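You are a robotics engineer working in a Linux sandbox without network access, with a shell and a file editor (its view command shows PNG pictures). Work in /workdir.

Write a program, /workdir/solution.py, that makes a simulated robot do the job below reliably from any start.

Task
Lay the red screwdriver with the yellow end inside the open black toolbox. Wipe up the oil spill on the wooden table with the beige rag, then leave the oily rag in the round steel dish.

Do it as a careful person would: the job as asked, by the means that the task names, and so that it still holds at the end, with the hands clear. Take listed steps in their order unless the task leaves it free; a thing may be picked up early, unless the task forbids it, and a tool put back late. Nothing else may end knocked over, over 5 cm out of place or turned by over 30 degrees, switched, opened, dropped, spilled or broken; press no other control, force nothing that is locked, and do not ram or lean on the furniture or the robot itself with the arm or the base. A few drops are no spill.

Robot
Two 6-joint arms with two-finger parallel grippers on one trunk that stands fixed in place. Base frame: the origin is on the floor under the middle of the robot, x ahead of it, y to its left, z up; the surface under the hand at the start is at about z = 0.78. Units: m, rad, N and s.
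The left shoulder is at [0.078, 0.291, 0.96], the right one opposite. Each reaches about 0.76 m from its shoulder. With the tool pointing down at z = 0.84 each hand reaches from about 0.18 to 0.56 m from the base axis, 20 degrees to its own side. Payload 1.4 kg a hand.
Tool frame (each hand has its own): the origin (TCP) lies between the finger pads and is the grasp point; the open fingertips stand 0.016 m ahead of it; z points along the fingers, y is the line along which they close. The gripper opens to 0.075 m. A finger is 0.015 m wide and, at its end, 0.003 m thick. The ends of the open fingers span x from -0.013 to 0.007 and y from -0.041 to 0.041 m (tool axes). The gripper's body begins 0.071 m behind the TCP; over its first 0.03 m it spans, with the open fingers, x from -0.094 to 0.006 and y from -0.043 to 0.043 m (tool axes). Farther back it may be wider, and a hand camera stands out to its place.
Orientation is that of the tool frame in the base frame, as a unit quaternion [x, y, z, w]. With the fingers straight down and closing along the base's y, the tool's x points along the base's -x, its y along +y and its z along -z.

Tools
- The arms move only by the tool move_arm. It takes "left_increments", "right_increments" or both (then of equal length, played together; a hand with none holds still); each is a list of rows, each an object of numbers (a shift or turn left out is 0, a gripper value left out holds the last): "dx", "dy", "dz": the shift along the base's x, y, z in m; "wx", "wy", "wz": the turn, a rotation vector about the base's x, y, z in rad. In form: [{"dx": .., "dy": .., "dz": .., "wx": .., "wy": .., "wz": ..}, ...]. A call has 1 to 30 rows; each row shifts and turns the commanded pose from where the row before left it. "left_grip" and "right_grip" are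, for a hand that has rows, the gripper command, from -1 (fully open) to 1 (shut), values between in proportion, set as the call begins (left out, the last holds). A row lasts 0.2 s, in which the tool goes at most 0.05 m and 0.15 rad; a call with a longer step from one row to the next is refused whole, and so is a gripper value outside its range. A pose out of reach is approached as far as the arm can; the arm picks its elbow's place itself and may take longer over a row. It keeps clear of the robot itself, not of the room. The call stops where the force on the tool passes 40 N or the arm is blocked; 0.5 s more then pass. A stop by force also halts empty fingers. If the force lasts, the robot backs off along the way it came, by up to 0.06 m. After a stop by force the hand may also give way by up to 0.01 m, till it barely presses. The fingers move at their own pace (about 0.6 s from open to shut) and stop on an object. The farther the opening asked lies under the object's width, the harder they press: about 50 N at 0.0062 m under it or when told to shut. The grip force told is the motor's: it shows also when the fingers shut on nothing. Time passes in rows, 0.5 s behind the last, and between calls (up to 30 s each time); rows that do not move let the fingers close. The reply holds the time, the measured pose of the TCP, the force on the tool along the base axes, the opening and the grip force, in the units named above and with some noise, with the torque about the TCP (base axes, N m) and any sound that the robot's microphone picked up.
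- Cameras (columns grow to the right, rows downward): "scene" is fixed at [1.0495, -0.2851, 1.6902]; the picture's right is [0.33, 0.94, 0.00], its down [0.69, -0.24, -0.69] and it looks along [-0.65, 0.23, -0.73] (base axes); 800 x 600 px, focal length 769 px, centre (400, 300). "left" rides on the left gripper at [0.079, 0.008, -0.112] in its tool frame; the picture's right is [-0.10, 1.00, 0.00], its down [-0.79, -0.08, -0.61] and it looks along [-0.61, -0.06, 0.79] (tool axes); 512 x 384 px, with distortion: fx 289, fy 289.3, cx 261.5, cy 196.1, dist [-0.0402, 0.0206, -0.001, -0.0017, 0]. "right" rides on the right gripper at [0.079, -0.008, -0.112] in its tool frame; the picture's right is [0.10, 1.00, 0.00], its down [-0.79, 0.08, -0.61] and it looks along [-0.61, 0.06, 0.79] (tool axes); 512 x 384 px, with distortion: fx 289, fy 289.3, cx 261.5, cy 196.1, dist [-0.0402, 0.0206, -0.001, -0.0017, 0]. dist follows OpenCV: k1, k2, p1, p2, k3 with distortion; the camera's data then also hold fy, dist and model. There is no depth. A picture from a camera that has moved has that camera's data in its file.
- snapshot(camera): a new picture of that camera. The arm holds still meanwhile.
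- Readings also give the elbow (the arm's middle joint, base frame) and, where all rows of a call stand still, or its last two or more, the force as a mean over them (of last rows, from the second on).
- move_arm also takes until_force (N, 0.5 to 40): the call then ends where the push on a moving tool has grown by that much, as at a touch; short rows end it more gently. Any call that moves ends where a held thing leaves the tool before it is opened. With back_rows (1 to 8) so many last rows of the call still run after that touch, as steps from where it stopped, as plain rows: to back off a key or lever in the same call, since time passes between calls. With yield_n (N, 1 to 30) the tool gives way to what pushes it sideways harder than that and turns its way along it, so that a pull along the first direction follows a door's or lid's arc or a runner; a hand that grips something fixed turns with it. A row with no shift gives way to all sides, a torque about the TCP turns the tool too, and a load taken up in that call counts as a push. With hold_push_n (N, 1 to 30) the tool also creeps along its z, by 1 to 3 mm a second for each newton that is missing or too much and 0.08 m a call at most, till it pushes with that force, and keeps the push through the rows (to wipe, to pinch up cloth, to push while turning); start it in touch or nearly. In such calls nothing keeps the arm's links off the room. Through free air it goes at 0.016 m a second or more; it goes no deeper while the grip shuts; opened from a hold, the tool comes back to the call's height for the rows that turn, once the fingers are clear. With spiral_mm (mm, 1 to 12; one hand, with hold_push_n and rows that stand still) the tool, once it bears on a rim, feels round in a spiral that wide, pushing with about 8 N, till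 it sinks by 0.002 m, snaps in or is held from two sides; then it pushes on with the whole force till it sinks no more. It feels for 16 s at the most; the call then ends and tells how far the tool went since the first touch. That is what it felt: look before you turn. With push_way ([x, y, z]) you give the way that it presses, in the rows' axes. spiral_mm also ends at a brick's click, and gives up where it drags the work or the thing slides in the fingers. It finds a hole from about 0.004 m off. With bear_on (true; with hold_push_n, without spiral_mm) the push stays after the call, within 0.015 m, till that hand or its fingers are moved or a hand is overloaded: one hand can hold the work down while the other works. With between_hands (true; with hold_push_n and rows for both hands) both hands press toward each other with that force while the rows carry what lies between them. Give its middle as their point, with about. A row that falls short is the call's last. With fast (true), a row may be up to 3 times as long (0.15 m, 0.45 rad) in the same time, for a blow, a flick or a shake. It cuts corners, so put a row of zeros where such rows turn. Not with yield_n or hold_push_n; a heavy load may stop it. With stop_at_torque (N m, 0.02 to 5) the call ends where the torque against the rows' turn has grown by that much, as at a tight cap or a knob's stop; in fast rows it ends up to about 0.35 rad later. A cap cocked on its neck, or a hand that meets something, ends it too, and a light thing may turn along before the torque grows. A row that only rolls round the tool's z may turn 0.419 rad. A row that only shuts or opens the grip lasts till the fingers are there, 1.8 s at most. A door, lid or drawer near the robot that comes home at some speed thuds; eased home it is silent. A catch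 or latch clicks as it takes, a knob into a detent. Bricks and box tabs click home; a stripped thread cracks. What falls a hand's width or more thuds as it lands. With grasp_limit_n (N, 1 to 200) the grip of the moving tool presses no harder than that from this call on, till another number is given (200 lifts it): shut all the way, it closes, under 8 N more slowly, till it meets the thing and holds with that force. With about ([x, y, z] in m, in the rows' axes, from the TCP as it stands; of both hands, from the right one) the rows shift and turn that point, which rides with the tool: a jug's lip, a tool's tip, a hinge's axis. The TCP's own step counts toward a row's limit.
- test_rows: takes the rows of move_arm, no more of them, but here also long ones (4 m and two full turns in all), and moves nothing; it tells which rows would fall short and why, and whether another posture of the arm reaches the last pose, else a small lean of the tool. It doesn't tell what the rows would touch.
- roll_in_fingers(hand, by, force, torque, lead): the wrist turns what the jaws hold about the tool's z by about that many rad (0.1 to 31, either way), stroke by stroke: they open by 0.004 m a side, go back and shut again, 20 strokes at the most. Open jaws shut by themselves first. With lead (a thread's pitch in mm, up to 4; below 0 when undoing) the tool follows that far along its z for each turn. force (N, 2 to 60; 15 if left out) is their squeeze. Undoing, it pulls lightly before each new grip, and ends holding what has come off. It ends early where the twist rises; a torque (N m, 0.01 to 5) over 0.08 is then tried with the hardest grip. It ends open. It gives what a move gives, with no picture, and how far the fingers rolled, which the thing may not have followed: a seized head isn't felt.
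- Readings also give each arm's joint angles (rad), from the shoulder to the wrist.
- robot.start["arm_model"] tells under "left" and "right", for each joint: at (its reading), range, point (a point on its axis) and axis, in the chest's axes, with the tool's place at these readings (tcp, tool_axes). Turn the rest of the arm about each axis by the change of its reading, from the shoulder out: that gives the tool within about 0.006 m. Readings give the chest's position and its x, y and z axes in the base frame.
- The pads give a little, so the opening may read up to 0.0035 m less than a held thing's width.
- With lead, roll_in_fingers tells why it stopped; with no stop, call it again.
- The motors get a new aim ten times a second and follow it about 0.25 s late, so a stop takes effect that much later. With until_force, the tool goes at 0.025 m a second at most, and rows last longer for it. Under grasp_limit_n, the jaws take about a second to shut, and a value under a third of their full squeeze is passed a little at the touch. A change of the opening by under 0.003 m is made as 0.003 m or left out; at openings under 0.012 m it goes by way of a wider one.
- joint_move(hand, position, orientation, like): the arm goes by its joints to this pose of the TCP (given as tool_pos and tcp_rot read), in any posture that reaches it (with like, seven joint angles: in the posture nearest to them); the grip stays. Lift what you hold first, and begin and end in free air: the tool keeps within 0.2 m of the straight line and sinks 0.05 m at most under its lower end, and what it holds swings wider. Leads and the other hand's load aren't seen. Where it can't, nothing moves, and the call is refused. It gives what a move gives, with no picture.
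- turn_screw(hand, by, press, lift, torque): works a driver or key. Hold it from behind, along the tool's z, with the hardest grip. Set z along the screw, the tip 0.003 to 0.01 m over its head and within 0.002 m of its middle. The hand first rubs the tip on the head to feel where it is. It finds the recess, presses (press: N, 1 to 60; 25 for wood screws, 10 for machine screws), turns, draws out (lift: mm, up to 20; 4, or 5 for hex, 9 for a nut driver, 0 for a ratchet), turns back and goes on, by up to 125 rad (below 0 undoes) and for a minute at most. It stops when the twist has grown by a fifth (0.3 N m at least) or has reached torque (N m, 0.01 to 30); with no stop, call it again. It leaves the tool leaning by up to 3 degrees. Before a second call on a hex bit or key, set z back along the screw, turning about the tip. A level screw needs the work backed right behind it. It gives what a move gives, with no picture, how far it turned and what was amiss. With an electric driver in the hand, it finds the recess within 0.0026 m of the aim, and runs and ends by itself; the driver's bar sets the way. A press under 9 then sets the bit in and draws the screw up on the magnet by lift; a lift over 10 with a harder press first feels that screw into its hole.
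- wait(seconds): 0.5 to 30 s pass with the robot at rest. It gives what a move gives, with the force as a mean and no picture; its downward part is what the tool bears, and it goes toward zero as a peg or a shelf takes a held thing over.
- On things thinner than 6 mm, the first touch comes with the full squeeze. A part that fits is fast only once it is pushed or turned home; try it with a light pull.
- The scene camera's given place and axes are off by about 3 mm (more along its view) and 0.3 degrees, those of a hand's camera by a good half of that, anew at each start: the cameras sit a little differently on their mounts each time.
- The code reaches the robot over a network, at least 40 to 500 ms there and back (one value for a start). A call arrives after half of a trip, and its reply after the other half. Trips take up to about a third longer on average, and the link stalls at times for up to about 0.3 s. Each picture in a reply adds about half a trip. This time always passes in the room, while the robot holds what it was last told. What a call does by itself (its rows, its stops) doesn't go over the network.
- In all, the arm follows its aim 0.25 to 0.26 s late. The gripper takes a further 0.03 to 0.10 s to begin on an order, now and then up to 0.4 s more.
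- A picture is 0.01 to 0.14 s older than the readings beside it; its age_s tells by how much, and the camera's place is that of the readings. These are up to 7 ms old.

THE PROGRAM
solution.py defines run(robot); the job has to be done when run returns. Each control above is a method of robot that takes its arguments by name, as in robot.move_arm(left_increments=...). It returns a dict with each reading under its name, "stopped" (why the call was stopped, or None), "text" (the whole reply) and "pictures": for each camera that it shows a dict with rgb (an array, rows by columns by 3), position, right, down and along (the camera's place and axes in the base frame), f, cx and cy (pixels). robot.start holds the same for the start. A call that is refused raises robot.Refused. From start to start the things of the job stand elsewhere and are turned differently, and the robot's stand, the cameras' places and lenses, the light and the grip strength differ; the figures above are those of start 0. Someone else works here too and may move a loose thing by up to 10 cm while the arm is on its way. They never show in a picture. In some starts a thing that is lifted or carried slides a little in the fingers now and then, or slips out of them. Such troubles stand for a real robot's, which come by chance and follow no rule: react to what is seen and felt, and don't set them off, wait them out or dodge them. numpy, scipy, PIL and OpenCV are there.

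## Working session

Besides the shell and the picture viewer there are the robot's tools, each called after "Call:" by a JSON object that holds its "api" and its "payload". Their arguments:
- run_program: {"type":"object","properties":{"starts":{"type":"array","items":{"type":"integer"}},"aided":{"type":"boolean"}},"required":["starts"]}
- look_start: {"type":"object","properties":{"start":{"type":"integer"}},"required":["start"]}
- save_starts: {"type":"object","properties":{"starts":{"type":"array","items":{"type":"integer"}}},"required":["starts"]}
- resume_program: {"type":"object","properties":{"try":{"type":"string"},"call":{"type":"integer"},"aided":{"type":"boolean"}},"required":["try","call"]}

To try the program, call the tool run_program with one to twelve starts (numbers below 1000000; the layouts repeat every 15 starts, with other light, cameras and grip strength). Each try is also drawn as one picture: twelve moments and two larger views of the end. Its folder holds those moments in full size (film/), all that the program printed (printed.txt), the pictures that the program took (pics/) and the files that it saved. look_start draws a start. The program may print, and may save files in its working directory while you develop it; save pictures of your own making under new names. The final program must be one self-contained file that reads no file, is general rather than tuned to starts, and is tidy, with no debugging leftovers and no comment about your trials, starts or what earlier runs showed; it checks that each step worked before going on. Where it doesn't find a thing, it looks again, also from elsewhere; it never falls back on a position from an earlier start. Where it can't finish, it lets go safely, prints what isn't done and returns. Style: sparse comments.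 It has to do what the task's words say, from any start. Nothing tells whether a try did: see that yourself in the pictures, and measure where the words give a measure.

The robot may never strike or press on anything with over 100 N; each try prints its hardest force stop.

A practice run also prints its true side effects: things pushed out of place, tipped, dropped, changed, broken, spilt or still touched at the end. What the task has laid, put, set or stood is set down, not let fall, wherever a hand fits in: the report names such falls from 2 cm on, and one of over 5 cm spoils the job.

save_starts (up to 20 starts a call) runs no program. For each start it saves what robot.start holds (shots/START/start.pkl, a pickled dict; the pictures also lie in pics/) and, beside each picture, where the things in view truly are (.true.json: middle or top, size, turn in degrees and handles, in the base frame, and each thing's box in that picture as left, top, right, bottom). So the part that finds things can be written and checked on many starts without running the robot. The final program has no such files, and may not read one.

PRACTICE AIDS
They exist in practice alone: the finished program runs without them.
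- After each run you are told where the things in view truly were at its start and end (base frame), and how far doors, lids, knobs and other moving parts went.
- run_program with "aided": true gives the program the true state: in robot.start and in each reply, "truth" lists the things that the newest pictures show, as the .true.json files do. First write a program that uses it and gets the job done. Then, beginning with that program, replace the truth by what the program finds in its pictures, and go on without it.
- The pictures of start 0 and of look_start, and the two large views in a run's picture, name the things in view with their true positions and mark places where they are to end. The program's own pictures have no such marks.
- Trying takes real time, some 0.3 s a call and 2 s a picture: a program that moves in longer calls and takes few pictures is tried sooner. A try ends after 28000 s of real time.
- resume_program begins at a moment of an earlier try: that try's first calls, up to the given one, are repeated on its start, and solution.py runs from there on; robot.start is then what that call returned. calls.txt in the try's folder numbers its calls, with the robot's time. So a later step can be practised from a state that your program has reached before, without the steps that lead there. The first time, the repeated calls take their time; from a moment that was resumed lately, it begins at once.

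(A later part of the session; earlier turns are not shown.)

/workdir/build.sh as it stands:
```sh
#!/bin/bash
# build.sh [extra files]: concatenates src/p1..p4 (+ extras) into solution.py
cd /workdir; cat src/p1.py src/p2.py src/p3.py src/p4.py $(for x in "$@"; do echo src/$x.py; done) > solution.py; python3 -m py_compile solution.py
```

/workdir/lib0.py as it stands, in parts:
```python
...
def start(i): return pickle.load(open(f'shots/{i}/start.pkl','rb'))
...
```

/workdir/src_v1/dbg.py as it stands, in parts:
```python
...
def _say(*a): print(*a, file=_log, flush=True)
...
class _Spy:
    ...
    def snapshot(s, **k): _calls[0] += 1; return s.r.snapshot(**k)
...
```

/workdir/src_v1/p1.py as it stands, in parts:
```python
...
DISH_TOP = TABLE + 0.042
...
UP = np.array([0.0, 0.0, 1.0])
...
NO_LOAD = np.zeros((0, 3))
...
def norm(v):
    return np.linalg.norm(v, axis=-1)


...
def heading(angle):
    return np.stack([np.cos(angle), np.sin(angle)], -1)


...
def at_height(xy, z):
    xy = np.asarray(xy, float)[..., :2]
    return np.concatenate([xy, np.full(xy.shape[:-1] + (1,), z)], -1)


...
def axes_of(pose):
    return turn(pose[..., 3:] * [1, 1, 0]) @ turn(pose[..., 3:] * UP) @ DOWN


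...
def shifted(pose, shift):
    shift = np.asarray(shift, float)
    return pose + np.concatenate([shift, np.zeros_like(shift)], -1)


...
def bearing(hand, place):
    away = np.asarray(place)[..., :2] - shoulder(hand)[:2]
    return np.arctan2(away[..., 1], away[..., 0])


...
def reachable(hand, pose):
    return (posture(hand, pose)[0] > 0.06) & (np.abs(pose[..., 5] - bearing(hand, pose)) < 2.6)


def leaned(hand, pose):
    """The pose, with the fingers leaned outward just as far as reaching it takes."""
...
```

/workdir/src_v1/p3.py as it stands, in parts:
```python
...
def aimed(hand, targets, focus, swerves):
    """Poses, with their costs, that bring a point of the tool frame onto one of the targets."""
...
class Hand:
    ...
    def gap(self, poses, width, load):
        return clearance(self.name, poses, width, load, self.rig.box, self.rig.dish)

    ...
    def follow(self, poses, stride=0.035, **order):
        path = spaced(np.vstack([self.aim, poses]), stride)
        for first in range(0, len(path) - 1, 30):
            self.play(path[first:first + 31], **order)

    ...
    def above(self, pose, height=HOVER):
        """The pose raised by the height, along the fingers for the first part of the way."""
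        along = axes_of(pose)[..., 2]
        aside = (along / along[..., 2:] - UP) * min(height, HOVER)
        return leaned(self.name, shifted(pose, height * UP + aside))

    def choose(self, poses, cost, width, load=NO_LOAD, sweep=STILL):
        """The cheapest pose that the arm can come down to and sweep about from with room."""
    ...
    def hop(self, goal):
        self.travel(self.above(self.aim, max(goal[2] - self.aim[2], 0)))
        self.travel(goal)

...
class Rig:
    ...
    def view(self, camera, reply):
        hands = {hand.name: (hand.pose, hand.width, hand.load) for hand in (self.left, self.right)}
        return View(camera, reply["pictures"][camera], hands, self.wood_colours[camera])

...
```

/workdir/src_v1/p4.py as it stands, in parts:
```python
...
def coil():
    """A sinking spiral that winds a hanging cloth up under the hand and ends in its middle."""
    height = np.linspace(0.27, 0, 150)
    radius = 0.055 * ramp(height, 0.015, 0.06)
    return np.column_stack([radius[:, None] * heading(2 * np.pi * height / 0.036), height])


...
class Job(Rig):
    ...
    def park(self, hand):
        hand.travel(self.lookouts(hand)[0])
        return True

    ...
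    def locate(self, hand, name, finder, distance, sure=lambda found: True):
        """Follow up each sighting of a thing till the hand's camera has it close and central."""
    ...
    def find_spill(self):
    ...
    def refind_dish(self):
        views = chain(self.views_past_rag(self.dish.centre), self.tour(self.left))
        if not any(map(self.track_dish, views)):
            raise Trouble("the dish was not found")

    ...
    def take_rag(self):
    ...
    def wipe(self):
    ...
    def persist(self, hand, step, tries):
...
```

```bash
cd /workdir && cat > src/xs.py <<'E'


def _coil(keys):
    """keys: (turns, height, radius)"""
    t = np.linspace(keys[0][0], keys[-1][0], 220)
    T, H, R = np.array(keys, float).T
    return np.column_stack([np.interp(t, T, R)[:, None] * heading(-2 * np.pi * t), np.interp(t, T, H)])
_VAR = {
    'now': (coil(), 0),
    'cone': (_coil([(0, .25, .06), (1.5, .2, .06), (7.5, 0, 0)]), 0),
    'slow': (_coil([(0, .25, .055), (5, .07, .055), (8, 0.015, 0), (8.3, 0, 0)]), 0),
    'small': (_coil([(0, .25, .035), (6, .06, .035), (8, .01, 0), (8.3, 0, 0)]), 0),
    'wide': (_coil([(0, .25, .06), (3, .13, .08), (4.5, .09, .08), (8, .015, 0), (8.3, 0, 0)]), 0),
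    'twist': (_coil([(0, .25, .055), (4, .1, .055), (6.5, .03, 0), (6.8, 0.03, 0)]), 1),
}
def _exp(robot):
    job = Job(robot); hand = job.left
    job.persist(job.right, job.survey, 3); job.park(job.right)
    job.dish = job.locate(hand, "dish", find_dish, 0.27)
    job.spill = job.find_spill(); job.oil = job.spill.points[norm(job.spill.points - job.spill.centre) < .02]
    job.take_rag(); job.wipe(); job.refind_dish()
    names = list(_VAR); np.random.default_rng(int(robot.start['left_tool_pos'][0] * 1e5)).shuffle(names)
    res = []
    def note(name):
        for cam in ('left', 'scene'):
            r = robot.snapshot(camera=cam); job.view(cam, r)
        T = {t['name']: t for t in r['truth'] if t['name'] in ('rag', 'steel parts dish')}
        res.append(dict(name=name, pose=hand.pose.tolist(), dish=job.dish.centre.tolist(), **T)); _json.dump(res, open('res.json', 'w'))
    for name in names:
        spiral, twist = _VAR[name]
        target = at_height(job.dish.centre, DISH_TOP)
        poses, cost = aimed("left", [target], job.rag_bulk, np.linspace(-1.8, 1.8, 13))
        try:
            if twist:
                cost = cost - 2.5 * (poses[:, 5] - bearing('left', target))
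            pose = hand.choose(poses, cost, hand.width, sweep=spiral[spiral[:, 2] < .125][::-4])
        except Trouble as t:
            _say(name, t); continue
        hand.hop(shifted(pose, spiral[0]))
        note(name + '-top')
        hand.follow(leaned("left", shifted(pose, spiral)), 0.03)
        if twist:
            note('pretwist')
            way = np.tile(pose, (40, 1)); way[:, 5] -= np.arange(40) * .1
            way[:, :3] = target + .03 * UP - axes_of(way) @ job.rag_bulk
            way = leaned('left', way)
            ok = np.cumprod(reachable('left', way) & (hand.gap(shifted(way, -.03 * UP), hand.width, NO_LOAD) > .008) & (norm(way[:, 3:5]) < .5)).sum()
            _say('twist', ok)
            way = way[:max(ok, 2)]; way[:, 2] -= np.linspace(0, .03, len(way))
            hand.follow(way, .03)
        note(name)
        hand.follow(hand.above(hand.aim, .1), .03)
_run = _exp
E
./build.sh dbg xs && echo ok
```

```text
ok
```

Call:
{"api": "run_program", "payload": {"starts": [105,121,186,218,266,314,137,202], "aided": true}}

```text
start 105: the program ran to its end; ended at 214 s after 98 calls; force stops 0; side effects: rag is still touched; picture: runs/026_start105/film.png
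truly, at the start (base frame, m): insulated flat screwdriver middle [0.287, -0.15, 0.792], turned 51.0 degrees; toolbox top [0.53, -0.44, 0.784], turned -180.0 degrees; rag middle [0.621, 0.144, 0.793], its own corners [[0.597, 0.082, 0.781], [0.498, 0.185, 0.794], [0.596, 0.165, 0.805], [0.755, 0.075, 0.781]], 27% lying open; parts dish top [0.274, 0.105, 0.794], turned 152.0 degrees; front-end toolbox latch middle [0.38, -0.235, 0.873], turned to 165.0 degrees (shut 0.0, open 165.0); steel parts dish middle [0.274, 0.105, 0.801], turned 152.0 degrees; small adjustable wrench middle [0.452, -0.249, 0.79], turned 90.0 degrees; large ratchet middle [0.49, -0.234, 0.798], turned -90.0 degrees; short extension bar middle [0.53, -0.215, 0.792], turned -90.0 degrees; teal flat screwdriver middle [0.556, -0.264, 0.792], turned -97.0 degrees; brown cross-head screwdriver middle [0.59, -0.265, 0.796], turned -90.0 degrees; small ratchet middle [0.624, -0.243, 0.795], turned -90.0 degrees; toolbox middle [0.526, -0.44, 0.855], turned -180.0 degrees
truly, at the end (base frame, m): insulated flat screwdriver middle [0.287, -0.15, 0.792], turned 51.0 degrees; toolbox top [0.53, -0.44, 0.784], turned -180.0 degrees; rag middle [0.271, 0.099, 0.873], its own corners [[0.27, 0.082, 0.798], [0.214, 0.146, 0.849], [0.262, 0.113, 0.924], [0.294, 0.03, 0.807]], 10% lying open; parts dish top [0.274, 0.105, 0.794], turned 152.0 degrees; steel parts dish middle [0.274, 0.105, 0.801], turned 152.0 degrees; front-end toolbox latch middle [0.38, -0.235, 0.873], turned to 165.0 degrees (shut 0.0, open 165.0); small adjustable wrench middle [0.452, -0.249, 0.79], turned 90.0 degrees; large ratchet middle [0.49, -0.234, 0.798], turned -90.0 degrees; toolbox middle [0.526, -0.44, 0.855], turned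 -180.0 degrees; short extension bar middle [0.53, -0.215, 0.792], turned -90.0 degrees; teal flat screwdriver middle [0.556, -0.264, 0.792], turned -97.0 degrees; large adjustable wrench middle [0.519, -0.479, 0.794], turned -94.0 degrees; chair-end toolbox latch middle [0.38, -0.645, 0.873], turned to 165.0 degrees (shut 0.0, open 165.0); brown cross-head screwdriver middle [0.59, -0.265, 0.796], turned -90.0 degrees; small ratchet middle [0.624, -0.243, 0.795], turned -90.0 degrees; large adjustable wrench worm middle [0.501, -0.596, 0.796], turned to 1858.1 degrees (shut 0.0, open 2555.0)
truly, parts that move: front-end toolbox latch turns from 0 (shut) to 165 (open) degrees: 165 at the start, 165 to 165 on the way, 165 at the end; large adjustable wrench worm turns from 0 (shut) to 2555 (open) degrees: 1858.1 at the start, 1858.1 to 1858.1 on the way, 1858.1 at the end; large adjustable wrench jaw slides from 0 (shut) to 44 (open) mm: 32 at the start, 32 to 32 on the way, 32 at the end; medium adjustable wrench jaw slides from 0 (shut) to 35 (open) mm: 20.8 at the start, 20.8 to 20.8 on the way, 20.8 at the end; toolbox lid turns from 0 (shut) to 112 (open) degrees: 112 at the start, 112 to 112 on the way, 112 at the end; carrying handle turns from 0 (shut) to 90 (open) degrees: 0 at the start, 0 to 0 on the way, 0 at the end; medium adjustable wrench worm turns from 0 (shut) to 2555 (open) degrees: 1509.7 at the start, 1509.7 to 1509.7 on the way, 1509.7 at the end; large ratchet lever turns from -25 (shut) to 25 (open) degrees: 25 at the start, 25 to 25 on the way, 25 at the end
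calls 98 cpu 15

start 121: the program ran to its end; ended at 192 s after 101 calls; force stops 0; side effects: rag is still touched; picture: runs/026_start121/film.png
truly, at the start (base frame, m): insulated flat screwdriver middle [0.272, -0.192, 0.792], turned -146.0 degrees; toolbox top [0.53, -0.29, 0.784], turned -180.0 degrees; rag middle [0.621, 0.293, 0.793], its own corners [[0.597, 0.232, 0.781], [0.498, 0.335, 0.794], [0.596, 0.315, 0.805], [0.755, 0.224, 0.781]], 27% lying open; parts dish top [0.368, 0.306, 0.794], turned 89.0 degrees; front-end toolbox latch middle [0.38, -0.085, 0.873], turned to 165.0 degrees (shut 0.0, open 165.0); steel parts dish middle [0.368, 0.306, 0.801], turned 89.0 degrees; small adjustable wrench middle [0.452, -0.1, 0.79], turned 90.0 degrees; small adjustable wrench worm middle [0.457, -0.037, 0.79], turned to 1161.3 degrees (shut 0.0, open 2555.0); small adjustable wrench jaw middle [0.461, -0.02, 0.791], slid to 0.0107 (shut 0.0, open 0.023); large ratchet middle [0.49, -0.084, 0.798], turned -90.0 degrees; large ratchet lever middle [0.503, -0.169, 0.803], turned to 25.0 degrees (shut -25.0, open 25.0); short extension bar middle [0.53, -0.065, 0.792], turned -90.0 degrees; teal flat screwdriver middle [0.555, -0.114, 0.792], turned -97.0 degrees; toolbox middle [0.526, -0.29, 0.855], turned -180.0 degrees; brown cross-head screwdriver middle [0.59, -0.115, 0.796], turned -90.0 degrees; small ratchet middle [0.624, -0.093, 0.795], turned -90.0 degrees
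truly, at the end (base frame, m): insulated flat screwdriver middle [0.272, -0.192, 0.792], turned -146.0 degrees; toolbox top [0.53, -0.29, 0.784], turned -180.0 degrees; rag middle [0.372, 0.307, 0.869], its own corners [[0.41, 0.322, 0.795], [0.33, 0.364, 0.829], [0.362, 0.312, 0.911], [0.469, 0.269, 0.805]], 11% lying open; parts dish top [0.368, 0.306, 0.794], turned 89.0 degrees; steel parts dish middle [0.368, 0.306, 0.801], turned 89.0 degrees; chair-end toolbox latch middle [0.38, -0.495, 0.873], turned to 165.0 degrees (shut 0.0, open 165.0); toolbox middle [0.526, -0.29, 0.855], turned -180.0 degrees; large adjustable wrench middle [0.518, -0.33, 0.794], turned -94.0 degrees; large ratchet lever middle [0.503, -0.169, 0.803], turned to 25.0 degrees (shut -25.0, open 25.0); small adjustable wrench middle [0.452, -0.1, 0.79], turned 90.0 degrees; small adjustable wrench jaw middle [0.461, -0.02, 0.791], slid to 0.0107 (shut 0.0, open 0.023); large ratchet middle [0.49, -0.084, 0.798], turned -90.0 degrees; small adjustable wrench worm middle [0.457, -0.037, 0.79], turned to 1161.3 degrees (shut 0.0, open 2555.0); medium adjustable wrench middle [0.601, -0.345, 0.792], turned -93.0 degrees; medium adjustable wrench jaw middle [0.576, -0.462, 0.794], slid to 0.0208 (shut 0.0, open 0.035); medium adjustable wrench worm middle [0.588, -0.438, 0.793], turned to 1509.7 degrees (shut 0.0, open 2555.0)
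truly, parts that move: front-end toolbox latch turns from 0 (shut) to 165 (open) degrees: 165 at the start, 165 to 165 on the way, 165 at the end; small adjustable wrench worm turns from 0 (shut) to 2555 (open) degrees: 1161.3 at the start, 1161.3 to 1161.3 on the way, 1161.3 at the end; small adjustable wrench jaw slides from 0 (shut) to 23 (open) mm: 10.7 at the start, 10.7 to 10.7 on the way, 10.7 at the end; large ratchet lever turns from -25 (shut) to 25 (open) degrees: 25 at the start, 25 to 25 on the way, 25 at the end; medium adjustable wrench jaw slides from 0 (shut) to 35 (open) mm: 20.8 at the start, 20.8 to 20.8 on the way, 20.8 at the end; medium adjustable wrench worm turns from 0 (shut) to 2555 (open) degrees: 1509.7 at the start, 1509.7 to 1509.7 on the way, 1509.7 at the end; chair-end toolbox latch turns from 0 (shut) to 165 (open) degrees: 165 at the start, 165 to 165 on the way, 165 at the end; toolbox lid turns from 0 (shut) to 112 (open) degrees: 112 at the start, 112 to 112 on the way, 112 at the end
calls 101 cpu 15

start 186: the program ran to its end; ended at 194 s after 102 calls; force stops 0; side effects: rag is still touched; picture: runs/026_start186/film.png
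truly, at the start (base frame, m): insulated flat screwdriver middle [0.283, -0.231, 0.792], turned 163.0 degrees; toolbox top [0.53, -0.44, 0.784], turned -180.0 degrees; rag middle [0.621, 0.144, 0.793], its own corners [[0.597, 0.082, 0.781], [0.498, 0.185, 0.794], [0.596, 0.165, 0.805], [0.755, 0.075, 0.781]], 27% lying open; parts dish top [0.305, 0.172, 0.794], turned -110.0 degrees; front-end toolbox latch middle [0.38, -0.235, 0.873], turned to 165.0 degrees (shut 0.0, open 165.0); steel parts dish middle [0.305, 0.172, 0.801], turned -110.0 degrees; small adjustable wrench jaw middle [0.461, -0.169, 0.791], slid to 0.0107 (shut 0.0, open 0.023); small adjustable wrench middle [0.452, -0.249, 0.79], turned 90.0 degrees; large ratchet middle [0.49, -0.234, 0.798], turned -90.0 degrees; short extension bar middle [0.53, -0.215, 0.792], turned -90.0 degrees; teal flat screwdriver middle [0.556, -0.264, 0.792], turned -97.0 degrees; brown cross-head screwdriver middle [0.59, -0.265, 0.796], turned -90.0 degrees; small ratchet middle [0.624, -0.243, 0.795], turned -90.0 degrees; toolbox middle [0.526, -0.44, 0.855], turned -180.0 degrees; large adjustable wrench middle [0.519, -0.479, 0.794], turned -94.0 degrees
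truly, at the end (base frame, m): insulated flat screwdriver middle [0.283, -0.231, 0.792], turned 163.0 degrees; toolbox top [0.53, -0.44, 0.784], turned -180.0 degrees; rag middle [0.305, 0.172, 0.876], its own corners [[0.32, 0.159, 0.801], [0.266, 0.226, 0.859], [0.3, 0.179, 0.91], [0.325, 0.073, 0.819]], 11% lying open; parts dish top [0.305, 0.172, 0.794], turned -110.0 degrees; steel parts dish middle [0.305, 0.172, 0.801], turned -110.0 degrees; front-end toolbox latch middle [0.38, -0.235, 0.873], turned to 165.0 degrees (shut 0.0, open 165.0); small adjustable wrench middle [0.452, -0.249, 0.79], turned 90.0 degrees; large ratchet middle [0.49, -0.234, 0.798], turned -90.0 degrees; small adjustable wrench jaw middle [0.461, -0.169, 0.791], slid to 0.0107 (shut 0.0, open 0.023); toolbox middle [0.526, -0.44, 0.855], turned -180.0 degrees; short extension bar middle [0.53, -0.215, 0.792], turned -90.0 degrees; teal flat screwdriver middle [0.556, -0.264, 0.792], turned -97.0 degrees; large adjustable wrench middle [0.519, -0.479, 0.794], turned -94.0 degrees; brown cross-head screwdriver middle [0.59, -0.265, 0.796], turned -90.0 degrees; small ratchet middle [0.624, -0.243, 0.795], turned -90.0 degrees; large adjustable wrench worm middle [0.501, -0.596, 0.796], turned to 1858.1 degrees (shut 0.0, open 2555.0)
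truly, parts that move: front-end toolbox latch turns from 0 (shut) to 165 (open) degrees: 165 at the start, 165 to 165 on the way, 165 at the end; small adjustable wrench jaw slides from 0 (shut) to 23 (open) mm: 10.7 at the start, 10.7 to 10.7 on the way, 10.7 at the end; large adjustable wrench worm turns from 0 (shut) to 2555 (open) degrees: 1858.1 at the start, 1858.1 to 1858.1 on the way, 1858.1 at the end; large adjustable wrench jaw slides from 0 (shut) to 44 (open) mm: 32 at the start, 32 to 32 on the way, 32 at the end; medium adjustable wrench worm turns from 0 (shut) to 2555 (open) degrees: 1509.7 at the start, 1509.7 to 1509.7 on the way, 1509.7 at the end; medium adjustable wrench jaw slides from 0 (shut) to 35 (open) mm: 20.8 at the start, 20.8 to 20.8 on the way, 20.8 at the end; toolbox lid turns from 0 (shut) to 112 (open) degrees: 112 at the start, 112 to 112 on the way, 112 at the end; large ratchet lever turns from -25 (shut) to 25 (open) degrees: 25 at the start, 25 to 25 on the way, 25 at the end
calls 102 cpu 15

start 218: the program ran to its end; ended at 204 s after 102 calls; force stops 0; side effects: rag is still touched; picture: runs/026_start218/film.png
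truly, at the start (base frame, m): insulated flat screwdriver middle [0.29, -0.219, 0.792], turned -82.0 degrees; toolbox top [0.53, -0.39, 0.784], turned -180.0 degrees; rag middle [0.621, 0.194, 0.793], its own corners [[0.597, 0.132, 0.781], [0.498, 0.235, 0.794], [0.596, 0.215, 0.805], [0.755, 0.125, 0.781]], 27% lying open; parts dish top [0.263, 0.077, 0.794], turned 92.0 degrees; front-end toolbox latch middle [0.38, -0.185, 0.873], turned to 165.0 degrees (shut 0.0, open 165.0); steel parts dish middle [0.263, 0.077, 0.801], turned 92.0 degrees; small adjustable wrench worm middle [0.457, -0.137, 0.79], turned to 1161.3 degrees (shut 0.0, open 2555.0); small adjustable wrench jaw middle [0.461, -0.119, 0.791], slid to 0.0107 (shut 0.0, open 0.023); small adjustable wrench middle [0.452, -0.199, 0.79], turned 90.0 degrees; large ratchet middle [0.49, -0.184, 0.798], turned -90.0 degrees; short extension bar middle [0.53, -0.165, 0.792], turned -90.0 degrees; large ratchet lever middle [0.503, -0.269, 0.803], turned to 25.0 degrees (shut -25.0, open 25.0); teal flat screwdriver middle [0.556, -0.214, 0.792], turned -97.0 degrees; brown cross-head screwdriver middle [0.59, -0.215, 0.796], turned -90.0 degrees; small ratchet middle [0.624, -0.193, 0.795], turned -90.0 degrees; toolbox middle [0.526, -0.39, 0.855], turned -180.0 degrees
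truly, at the end (base frame, m): insulated flat screwdriver middle [0.29, -0.219, 0.792], turned -82.0 degrees; toolbox top [0.53, -0.39, 0.784], turned -180.0 degrees; rag middle [0.269, 0.071, 0.873], its own corners [[0.239, 0.076, 0.795], [0.234, 0.125, 0.862], [0.263, 0.076, 0.911], [0.253, 0.016, 0.801]], 10% lying open; parts dish top [0.263, 0.077, 0.794], turned 92.0 degrees; steel parts dish middle [0.263, 0.077, 0.801], turned 92.0 degrees; front-end toolbox latch middle [0.38, -0.185, 0.873], turned to 165.0 degrees (shut 0.0, open 165.0); small adjustable wrench middle [0.452, -0.199, 0.79], turned 90.0 degrees; large ratchet lever middle [0.503, -0.269, 0.803], turned to 25.0 degrees (shut -25.0, open 25.0); toolbox middle [0.526, -0.39, 0.855], turned -180.0 degrees; small adjustable wrench jaw middle [0.461, -0.119, 0.791], slid to 0.0107 (shut 0.0, open 0.023); small adjustable wrench worm middle [0.457, -0.137, 0.79], turned to 1161.3 degrees (shut 0.0, open 2555.0); large ratchet middle [0.49, -0.184, 0.798], turned -90.0 degrees; large adjustable wrench middle [0.519, -0.429, 0.794], turned -94.0 degrees; short extension bar middle [0.53, -0.165, 0.792], turned -90.0 degrees; teal flat screwdriver middle [0.556, -0.214, 0.792], turned -97.0 degrees; brown cross-head screwdriver middle [0.59, -0.215, 0.796], turned -90.0 degrees
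truly, parts that move: front-end toolbox latch turns from 0 (shut) to 165 (open) degrees: 165 at the start, 165 to 165 on the way, 165 at the end; small adjustable wrench worm turns from 0 (shut) to 2555 (open) degrees: 1161.3 at the start, 1161.3 to 1161.3 on the way, 1161.3 at the end; small adjustable wrench jaw slides from 0 (shut) to 23 (open) mm: 10.7 at the start, 10.7 to 10.7 on the way, 10.7 at the end; large ratchet lever turns from -25 (shut) to 25 (open) degrees: 25 at the start, 25 to 25 on the way, 25 at the end; medium adjustable wrench worm turns from 0 (shut) to 2555 (open) degrees: 1509.7 at the start, 1509.7 to 1509.7 on the way, 1509.7 at the end; toolbox lid turns from 0 (shut) to 112 (open) degrees: 112 at the start, 112 to 112 on the way, 112 at the end; large adjustable wrench worm turns from 0 (shut) to 2555 (open) degrees: 1858.1 at the start, 1858.1 to 1858.1 on the way, 1858.1 at the end; chair-end toolbox latch turns from 0 (shut) to 165 (open) degrees: 165 at the start, 165 to 165 on the way, 165 at the end
calls 102 cpu 15

start 266: the program ran to its end; ended at 232 s after 98 calls; force stops 0; side effects: rag is still touched; picture: runs/026_start266/film.png
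truly, at the start (base frame, m): insulated flat screwdriver middle [0.316, -0.248, 0.792], turned 66.0 degrees; toolbox top [0.53, -0.39, 0.784], turned -180.0 degrees; rag middle [0.621, 0.194, 0.793], its own corners [[0.597, 0.132, 0.781], [0.498, 0.235, 0.794], [0.596, 0.215, 0.805], [0.755, 0.125, 0.781]], 27% lying open; parts dish top [0.32, 0.071, 0.794], turned -152.0 degrees; front-end toolbox latch middle [0.38, -0.185, 0.873], turned to 165.0 degrees (shut 0.0, open 165.0); steel parts dish middle [0.32, 0.071, 0.801], turned -152.0 degrees; small adjustable wrench middle [0.452, -0.199, 0.79], turned 90.0 degrees; small adjustable wrench worm middle [0.457, -0.137, 0.79], turned to 1161.3 degrees (shut 0.0, open 2555.0); small adjustable wrench jaw middle [0.461, -0.119, 0.791], slid to 0.0107 (shut 0.0, open 0.023); large ratchet middle [0.49, -0.184, 0.798], turned -90.0 degrees; short extension bar middle [0.53, -0.165, 0.792], turned -90.0 degrees; teal flat screwdriver middle [0.556, -0.214, 0.792], turned -97.0 degrees; brown cross-head screwdriver middle [0.59, -0.215, 0.796], turned -90.0 degrees; toolbox middle [0.526, -0.39, 0.855], turned -180.0 degrees; small ratchet middle [0.624, -0.193, 0.795], turned -90.0 degrees; large adjustable wrench middle [0.519, -0.429, 0.794], turned -94.0 degrees
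truly, at the end (base frame, m): insulated flat screwdriver middle [0.316, -0.248, 0.792], turned 66.0 degrees; toolbox top [0.53, -0.39, 0.784], turned -180.0 degrees; rag middle [0.326, 0.07, 0.874], its own corners [[0.321, 0.063, 0.795], [0.293, 0.12, 0.838], [0.314, 0.078, 0.912], [0.374, -0.002, 0.81]], 11% lying open; parts dish top [0.32, 0.071, 0.794], turned -152.0 degrees; steel parts dish middle [0.32, 0.071, 0.801], turned -152.0 degrees; front-end toolbox latch middle [0.38, -0.185, 0.873], turned to 165.0 degrees (shut 0.0, open 165.0); small adjustable wrench jaw middle [0.461, -0.119, 0.791], slid to 0.0107 (shut 0.0, open 0.023); small adjustable wrench worm middle [0.457, -0.137, 0.79], turned to 1161.3 degrees (shut 0.0, open 2555.0); small adjustable wrench middle [0.452, -0.199, 0.79], turned 90.0 degrees; toolbox middle [0.526, -0.39, 0.855], turned -180.0 degrees; large ratchet middle [0.49, -0.184, 0.798], turned -90.0 degrees; chair-end toolbox latch middle [0.38, -0.595, 0.873], turned to 165.0 degrees (shut 0.0, open 165.0); short extension bar middle [0.53, -0.165, 0.792], turned -90.0 degrees; large adjustable wrench middle [0.519, -0.429, 0.794], turned -94.0 degrees; teal flat screwdriver middle [0.556, -0.214, 0.792], turned -97.0 degrees; brown cross-head screwdriver middle [0.59, -0.215, 0.796], turned -90.0 degrees
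truly, parts that move: front-end toolbox latch turns from 0 (shut) to 165 (open) degrees: 165 at the start, 165 to 165 on the way, 165 at the end; small adjustable wrench worm turns from 0 (shut) to 2555 (open) degrees: 1161.3 at the start, 1161.3 to 1161.3 on the way, 1161.3 at the end; small adjustable wrench jaw slides from 0 (shut) to 23 (open) mm: 10.7 at the start, 10.7 to 10.7 on the way, 10.7 at the end; large adjustable wrench worm turns from 0 (shut) to 2555 (open) degrees: 1858.1 at the start, 1858.1 to 1858.1 on the way, 1858.1 at the end; large adjustable wrench jaw slides from 0 (shut) to 44 (open) mm: 32 at the start, 32 to 32 on the way, 32 at the end; medium adjustable wrench worm turns from 0 (shut) to 2555 (open) degrees: 1509.7 at the start, 1509.7 to 1509.7 on the way, 1509.7 at the end; medium adjustable wrench jaw slides from 0 (shut) to 35 (open) mm: 20.8 at the start, 20.8 to 20.8 on the way, 20.8 at the end; toolbox lid turns from 0 (shut) to 112 (open) degrees: 112 at the start, 112 to 112 on the way, 112 at the end
calls 98 cpu 15

start 314: the program ran to its end; ended at 216 s after 98 calls; force stops 0; side effects: rag is still touched; picture: runs/026_start314/film.png
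truly, at the start (base frame, m): insulated flat screwdriver middle [0.337, -0.172, 0.792], turned 151.0 degrees; toolbox top [0.58, -0.34, 0.784], turned -180.0 degrees; rag middle [0.671, 0.243, 0.793], its own corners [[0.647, 0.182, 0.781], [0.548, 0.285, 0.794], [0.646, 0.265, 0.805], [0.805, 0.174, 0.781]], 27% lying open; parts dish top [0.373, 0.199, 0.794], turned -24.0 degrees; front-end toolbox latch middle [0.43, -0.135, 0.873], turned to 165.0 degrees (shut 0.0, open 165.0); steel parts dish middle [0.373, 0.199, 0.801], turned -24.0 degrees; small adjustable wrench middle [0.502, -0.15, 0.79], turned 90.0 degrees; small adjustable wrench worm middle [0.507, -0.087, 0.79], turned to 1161.3 degrees (shut 0.0, open 2555.0); small adjustable wrench jaw middle [0.511, -0.07, 0.791], slid to 0.0107 (shut 0.0, open 0.023); large ratchet middle [0.54, -0.134, 0.798], turned -90.0 degrees; short extension bar middle [0.58, -0.115, 0.792], turned -90.0 degrees; teal flat screwdriver middle [0.605, -0.164, 0.792], turned -97.0 degrees; brown cross-head screwdriver middle [0.64, -0.165, 0.796], turned -90.0 degrees; toolbox middle [0.576, -0.34, 0.855], turned -180.0 degrees; small ratchet middle [0.674, -0.143, 0.795], turned -90.0 degrees; large adjustable wrench middle [0.568, -0.38, 0.794], turned -94.0 degrees
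truly, at the end (base frame, m): insulated flat screwdriver middle [0.337, -0.172, 0.792], turned 151.0 degrees; toolbox top [0.58, -0.34, 0.784], turned -180.0 degrees; rag middle [0.378, 0.199, 0.861], its own corners [[0.395, 0.17, 0.795], [0.318, 0.252, 0.854], [0.375, 0.205, 0.911], [0.383, 0.164, 0.8]], 10% lying open; parts dish top [0.373, 0.199, 0.794], turned -24.0 degrees; steel parts dish middle [0.373, 0.199, 0.801], turned -24.0 degrees; front-end toolbox latch middle [0.43, -0.135, 0.873], turned to 165.0 degrees (shut 0.0, open 165.0); chair-end toolbox latch middle [0.43, -0.545, 0.873], turned to 165.0 degrees (shut 0.0, open 165.0); small adjustable wrench jaw middle [0.511, -0.07, 0.791], slid to 0.0107 (shut 0.0, open 0.023); small adjustable wrench worm middle [0.507, -0.087, 0.79], turned to 1161.3 degrees (shut 0.0, open 2555.0); toolbox middle [0.576, -0.34, 0.855], turned -180.0 degrees; small adjustable wrench middle [0.502, -0.15, 0.79], turned 90.0 degrees; large adjustable wrench middle [0.568, -0.38, 0.794], turned -94.0 degrees; large ratchet middle [0.54, -0.134, 0.798], turned -90.0 degrees; large adjustable wrench worm middle [0.551, -0.496, 0.796], turned to 1858.1 degrees (shut 0.0, open 2555.0); large adjustable wrench jaw middle [0.529, -0.524, 0.796], slid to 0.032 (shut 0.0, open 0.044); short extension bar middle [0.58, -0.115, 0.792], turned -90.0 degrees
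truly, parts that move: front-end toolbox latch turns from 0 (shut) to 165 (open) degrees: 165 at the start, 165 to 165 on the way, 165 at the end; small adjustable wrench worm turns from 0 (shut) to 2555 (open) degrees: 1161.3 at the start, 1161.3 to 1161.3 on the way, 1161.3 at the end; small adjustable wrench jaw slides from 0 (shut) to 23 (open) mm: 10.7 at the start, 10.7 to 10.7 on the way, 10.7 at the end; large adjustable wrench worm turns from 0 (shut) to 2555 (open) degrees: 1858.1 at the start, 1858.1 to 1858.1 on the way, 1858.1 at the end; large adjustable wrench jaw slides from 0 (shut) to 44 (open) mm: 32 at the start, 32 to 32 on the way, 32 at the end; medium adjustable wrench jaw slides from 0 (shut) to 35 (open) mm: 20.8 at the start, 20.8 to 20.8 on the way, 20.8 at the end; medium adjustable wrench worm turns from 0 (shut) to 2555 (open) degrees: 1509.7 at the start, 1509.7 to 1509.7 on the way, 1509.7 at the end; toolbox lid turns from 0 (shut) to 112 (open) degrees: 112 at the start, 112 to 112 on the way, 112 at the end
calls 98 cpu 15

start 137: the program ran to its end; ended at 238 s after 101 calls; force stops 0; side effects: rag is still touched; picture: runs/026_start137/film.png
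truly, at the start (base frame, m): insulated flat screwdriver middle [0.27, -0.011, 0.792], turned -4.0 degrees; rag middle [0.621, 0.244, 0.793], its own corners [[0.597, 0.182, 0.781], [0.498, 0.285, 0.794], [0.596, 0.265, 0.805], [0.755, 0.175, 0.781]], 27% lying open; parts dish top [0.326, 0.124, 0.794], turned 22.0 degrees; front-end toolbox latch middle [0.38, -0.135, 0.873], turned to 165.0 degrees (shut 0.0, open 165.0); steel parts dish middle [0.326, 0.124, 0.801], turned 22.0 degrees; small adjustable wrench worm middle [0.457, -0.087, 0.79], turned to 1161.3 degrees (shut 0.0, open 2555.0); small adjustable wrench middle [0.452, -0.149, 0.79], turned 90.0 degrees; small adjustable wrench jaw middle [0.461, -0.069, 0.791], slid to 0.0107 (shut 0.0, open 0.023); large ratchet middle [0.49, -0.134, 0.798], turned -90.0 degrees; large ratchet lever middle [0.503, -0.219, 0.803], turned to 25.0 degrees (shut -25.0, open 25.0); teal flat screwdriver middle [0.555, -0.164, 0.792], turned -97.0 degrees; brown cross-head screwdriver middle [0.59, -0.165, 0.796], turned -90.0 degrees; toolbox middle [0.526, -0.34, 0.855], turned -180.0 degrees; small ratchet middle [0.624, -0.143, 0.795], turned -90.0 degrees; large adjustable wrench middle [0.519, -0.379, 0.794], turned -94.0 degrees
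truly, at the end (base frame, m): insulated flat screwdriver middle [0.27, -0.011, 0.792], turned -4.0 degrees; rag middle [0.322, 0.126, 0.861], its own corners [[0.336, 0.111, 0.795], [0.265, 0.165, 0.833], [0.316, 0.129, 0.902], [0.355, 0.074, 0.795]], 9% lying open; parts dish top [0.326, 0.124, 0.794], turned 22.0 degrees; steel parts dish middle [0.326, 0.124, 0.801], turned 22.0 degrees; front-end toolbox latch middle [0.38, -0.135, 0.873], turned to 165.0 degrees (shut 0.0, open 165.0); small adjustable wrench jaw middle [0.461, -0.069, 0.791], slid to 0.0107 (shut 0.0, open 0.023); small adjustable wrench worm middle [0.457, -0.087, 0.79], turned to 1161.3 degrees (shut 0.0, open 2555.0); toolbox middle [0.526, -0.34, 0.855], turned -180.0 degrees; large ratchet lever middle [0.503, -0.219, 0.803], turned to 25.0 degrees (shut -25.0, open 25.0); small adjustable wrench middle [0.452, -0.149, 0.79], turned 90.0 degrees; large ratchet middle [0.49, -0.134, 0.798], turned -90.0 degrees; large adjustable wrench middle [0.519, -0.379, 0.794], turned -94.0 degrees; teal flat screwdriver middle [0.555, -0.164, 0.792], turned -97.0 degrees; brown cross-head screwdriver middle [0.59, -0.165, 0.796], turned -90.0 degrees; medium adjustable wrench middle [0.601, -0.394, 0.792], turned -93.0 degrees; small ratchet middle [0.624, -0.143, 0.795], turned -90.0 degrees
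truly, parts that move: front-end toolbox latch turns from 0 (shut) to 165 (open) degrees: 165 at the start, 165 to 165 on the way, 165 at the end; small adjustable wrench worm turns from 0 (shut) to 2555 (open) degrees: 1161.3 at the start, 1161.3 to 1161.3 on the way, 1161.3 at the end; small adjustable wrench jaw slides from 0 (shut) to 23 (open) mm: 10.7 at the start, 10.7 to 10.7 on the way, 10.7 at the end; large ratchet lever turns from -25 (shut) to 25 (open) degrees: 25 at the start, 25 to 25 on the way, 25 at the end; medium adjustable wrench jaw slides from 0 (shut) to 35 (open) mm: 20.8 at the start, 20.8 to 20.8 on the way, 20.8 at the end; medium adjustable wrench worm turns from 0 (shut) to 2555 (open) degrees: 1509.7 at the start, 1509.7 to 1509.7 on the way, 1509.7 at the end; toolbox lid turns from 0 (shut) to 112 (open) degrees: 112 at the start, 112 to 112 on the way, 112 at the end; chair-end toolbox latch turns from 0 (shut) to 165 (open) degrees: 165 at the start, 165 to 165 on the way, 165 at the end
calls 101 cpu 15

start 202: the program ran to its end; ended at 213 s after 100 calls; force stops 0; side effects: rag is still touched; picture: runs/026_start202/film.png
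truly, at the start (base frame, m): insulated flat screwdriver middle [0.22, -0.158, 0.792], turned 146.0 degrees; toolbox top [0.48, -0.29, 0.784], turned -180.0 degrees; rag middle [0.571, 0.293, 0.793], its own corners [[0.547, 0.232, 0.781], [0.448, 0.335, 0.794], [0.546, 0.315, 0.805], [0.705, 0.224, 0.781]], 27% lying open; parts dish top [0.234, 0.189, 0.794], turned 118.0 degrees; steel parts dish middle [0.234, 0.189, 0.801], turned 118.0 degrees; chair-end toolbox latch middle [0.33, -0.495, 0.873], turned to 165.0 degrees (shut 0.0, open 165.0); large adjustable wrench middle [0.468, -0.33, 0.794], turned -94.0 degrees; toolbox middle [0.476, -0.29, 0.855], turned -180.0 degrees; front-end toolbox latch middle [0.33, -0.085, 0.873], turned to 165.0 degrees (shut 0.0, open 165.0); large adjustable wrench jaw middle [0.429, -0.474, 0.796], slid to 0.032 (shut 0.0, open 0.044); large adjustable wrench worm middle [0.451, -0.446, 0.796], turned to 1858.1 degrees (shut 0.0, open 2555.0); large ratchet lever middle [0.453, -0.169, 0.803], turned to 25.0 degrees (shut -25.0, open 25.0); small adjustable wrench middle [0.402, -0.1, 0.79], turned 90.0 degrees; large ratchet middle [0.44, -0.084, 0.798], turned -90.0 degrees; small adjustable wrench worm middle [0.407, -0.037, 0.79], turned to 1161.3 degrees (shut 0.0, open 2555.0); small adjustable wrench jaw middle [0.411, -0.02, 0.791], slid to 0.0107 (shut 0.0, open 0.023)
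truly, at the end (base frame, m): insulated flat screwdriver middle [0.22, -0.158, 0.792], turned 146.0 degrees; toolbox top [0.48, -0.29, 0.784], turned -180.0 degrees; rag middle [0.229, 0.199, 0.87], its own corners [[0.184, 0.192, 0.795], [0.216, 0.245, 0.8], [0.232, 0.209, 0.93], [0.251, 0.172, 0.798]], 10% lying open; parts dish top [0.234, 0.189, 0.794], turned 118.0 degrees; steel parts dish middle [0.234, 0.189, 0.801], turned 118.0 degrees; chair-end toolbox latch middle [0.33, -0.495, 0.873], turned to 165.0 degrees (shut 0.0, open 165.0); front-end toolbox latch middle [0.33, -0.085, 0.873], turned to 165.0 degrees (shut 0.0, open 165.0); toolbox middle [0.476, -0.29, 0.855], turned -180.0 degrees; large adjustable wrench middle [0.468, -0.33, 0.794], turned -94.0 degrees; large ratchet lever middle [0.453, -0.169, 0.803], turned to 25.0 degrees (shut -25.0, open 25.0); small adjustable wrench jaw middle [0.411, -0.02, 0.791], slid to 0.0107 (shut 0.0, open 0.023); large adjustable wrench worm middle [0.451, -0.446, 0.796], turned to 1858.1 degrees (shut 0.0, open 2555.0); large adjustable wrench jaw middle [0.429, -0.474, 0.796], slid to 0.032 (shut 0.0, open 0.044); small adjustable wrench worm middle [0.407, -0.037, 0.79], turned to 1161.3 degrees (shut 0.0, open 2555.0); small adjustable wrench middle [0.402, -0.1, 0.79], turned 90.0 degrees; large ratchet middle [0.44, -0.084, 0.798], turned -90.0 degrees
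truly, parts that move: chair-end toolbox latch turns from 0 (shut) to 165 (open) degrees: 165 at the start, 165 to 165 on the way, 165 at the end; front-end toolbox latch turns from 0 (shut) to 165 (open) degrees: 165 at the start, 165 to 165 on the way, 165 at the end; large adjustable wrench jaw slides from 0 (shut) to 44 (open) mm: 32 at the start, 32 to 32 on the way, 32 at the end; large adjustable wrench worm turns from 0 (shut) to 2555 (open) degrees: 1858.1 at the start, 1858.1 to 1858.1 on the way, 1858.1 at the end; large ratchet lever turns from -25 (shut) to 25 (open) degrees: 25 at the start, 25 to 25 on the way, 25 at the end; small adjustable wrench worm turns from 0 (shut) to 2555 (open) degrees: 1161.3 at the start, 1161.3 to 1161.3 on the way, 1161.3 at the end; small adjustable wrench jaw slides from 0 (shut) to 23 (open) mm: 10.7 at the start, 10.7 to 10.7 on the way, 10.7 at the end; medium adjustable wrench jaw slides from 0 (shut) to 35 (open) mm: 20.8 at the start, 20.8 to 20.8 on the way, 20.8 at the end
calls 100 cpu 15
```

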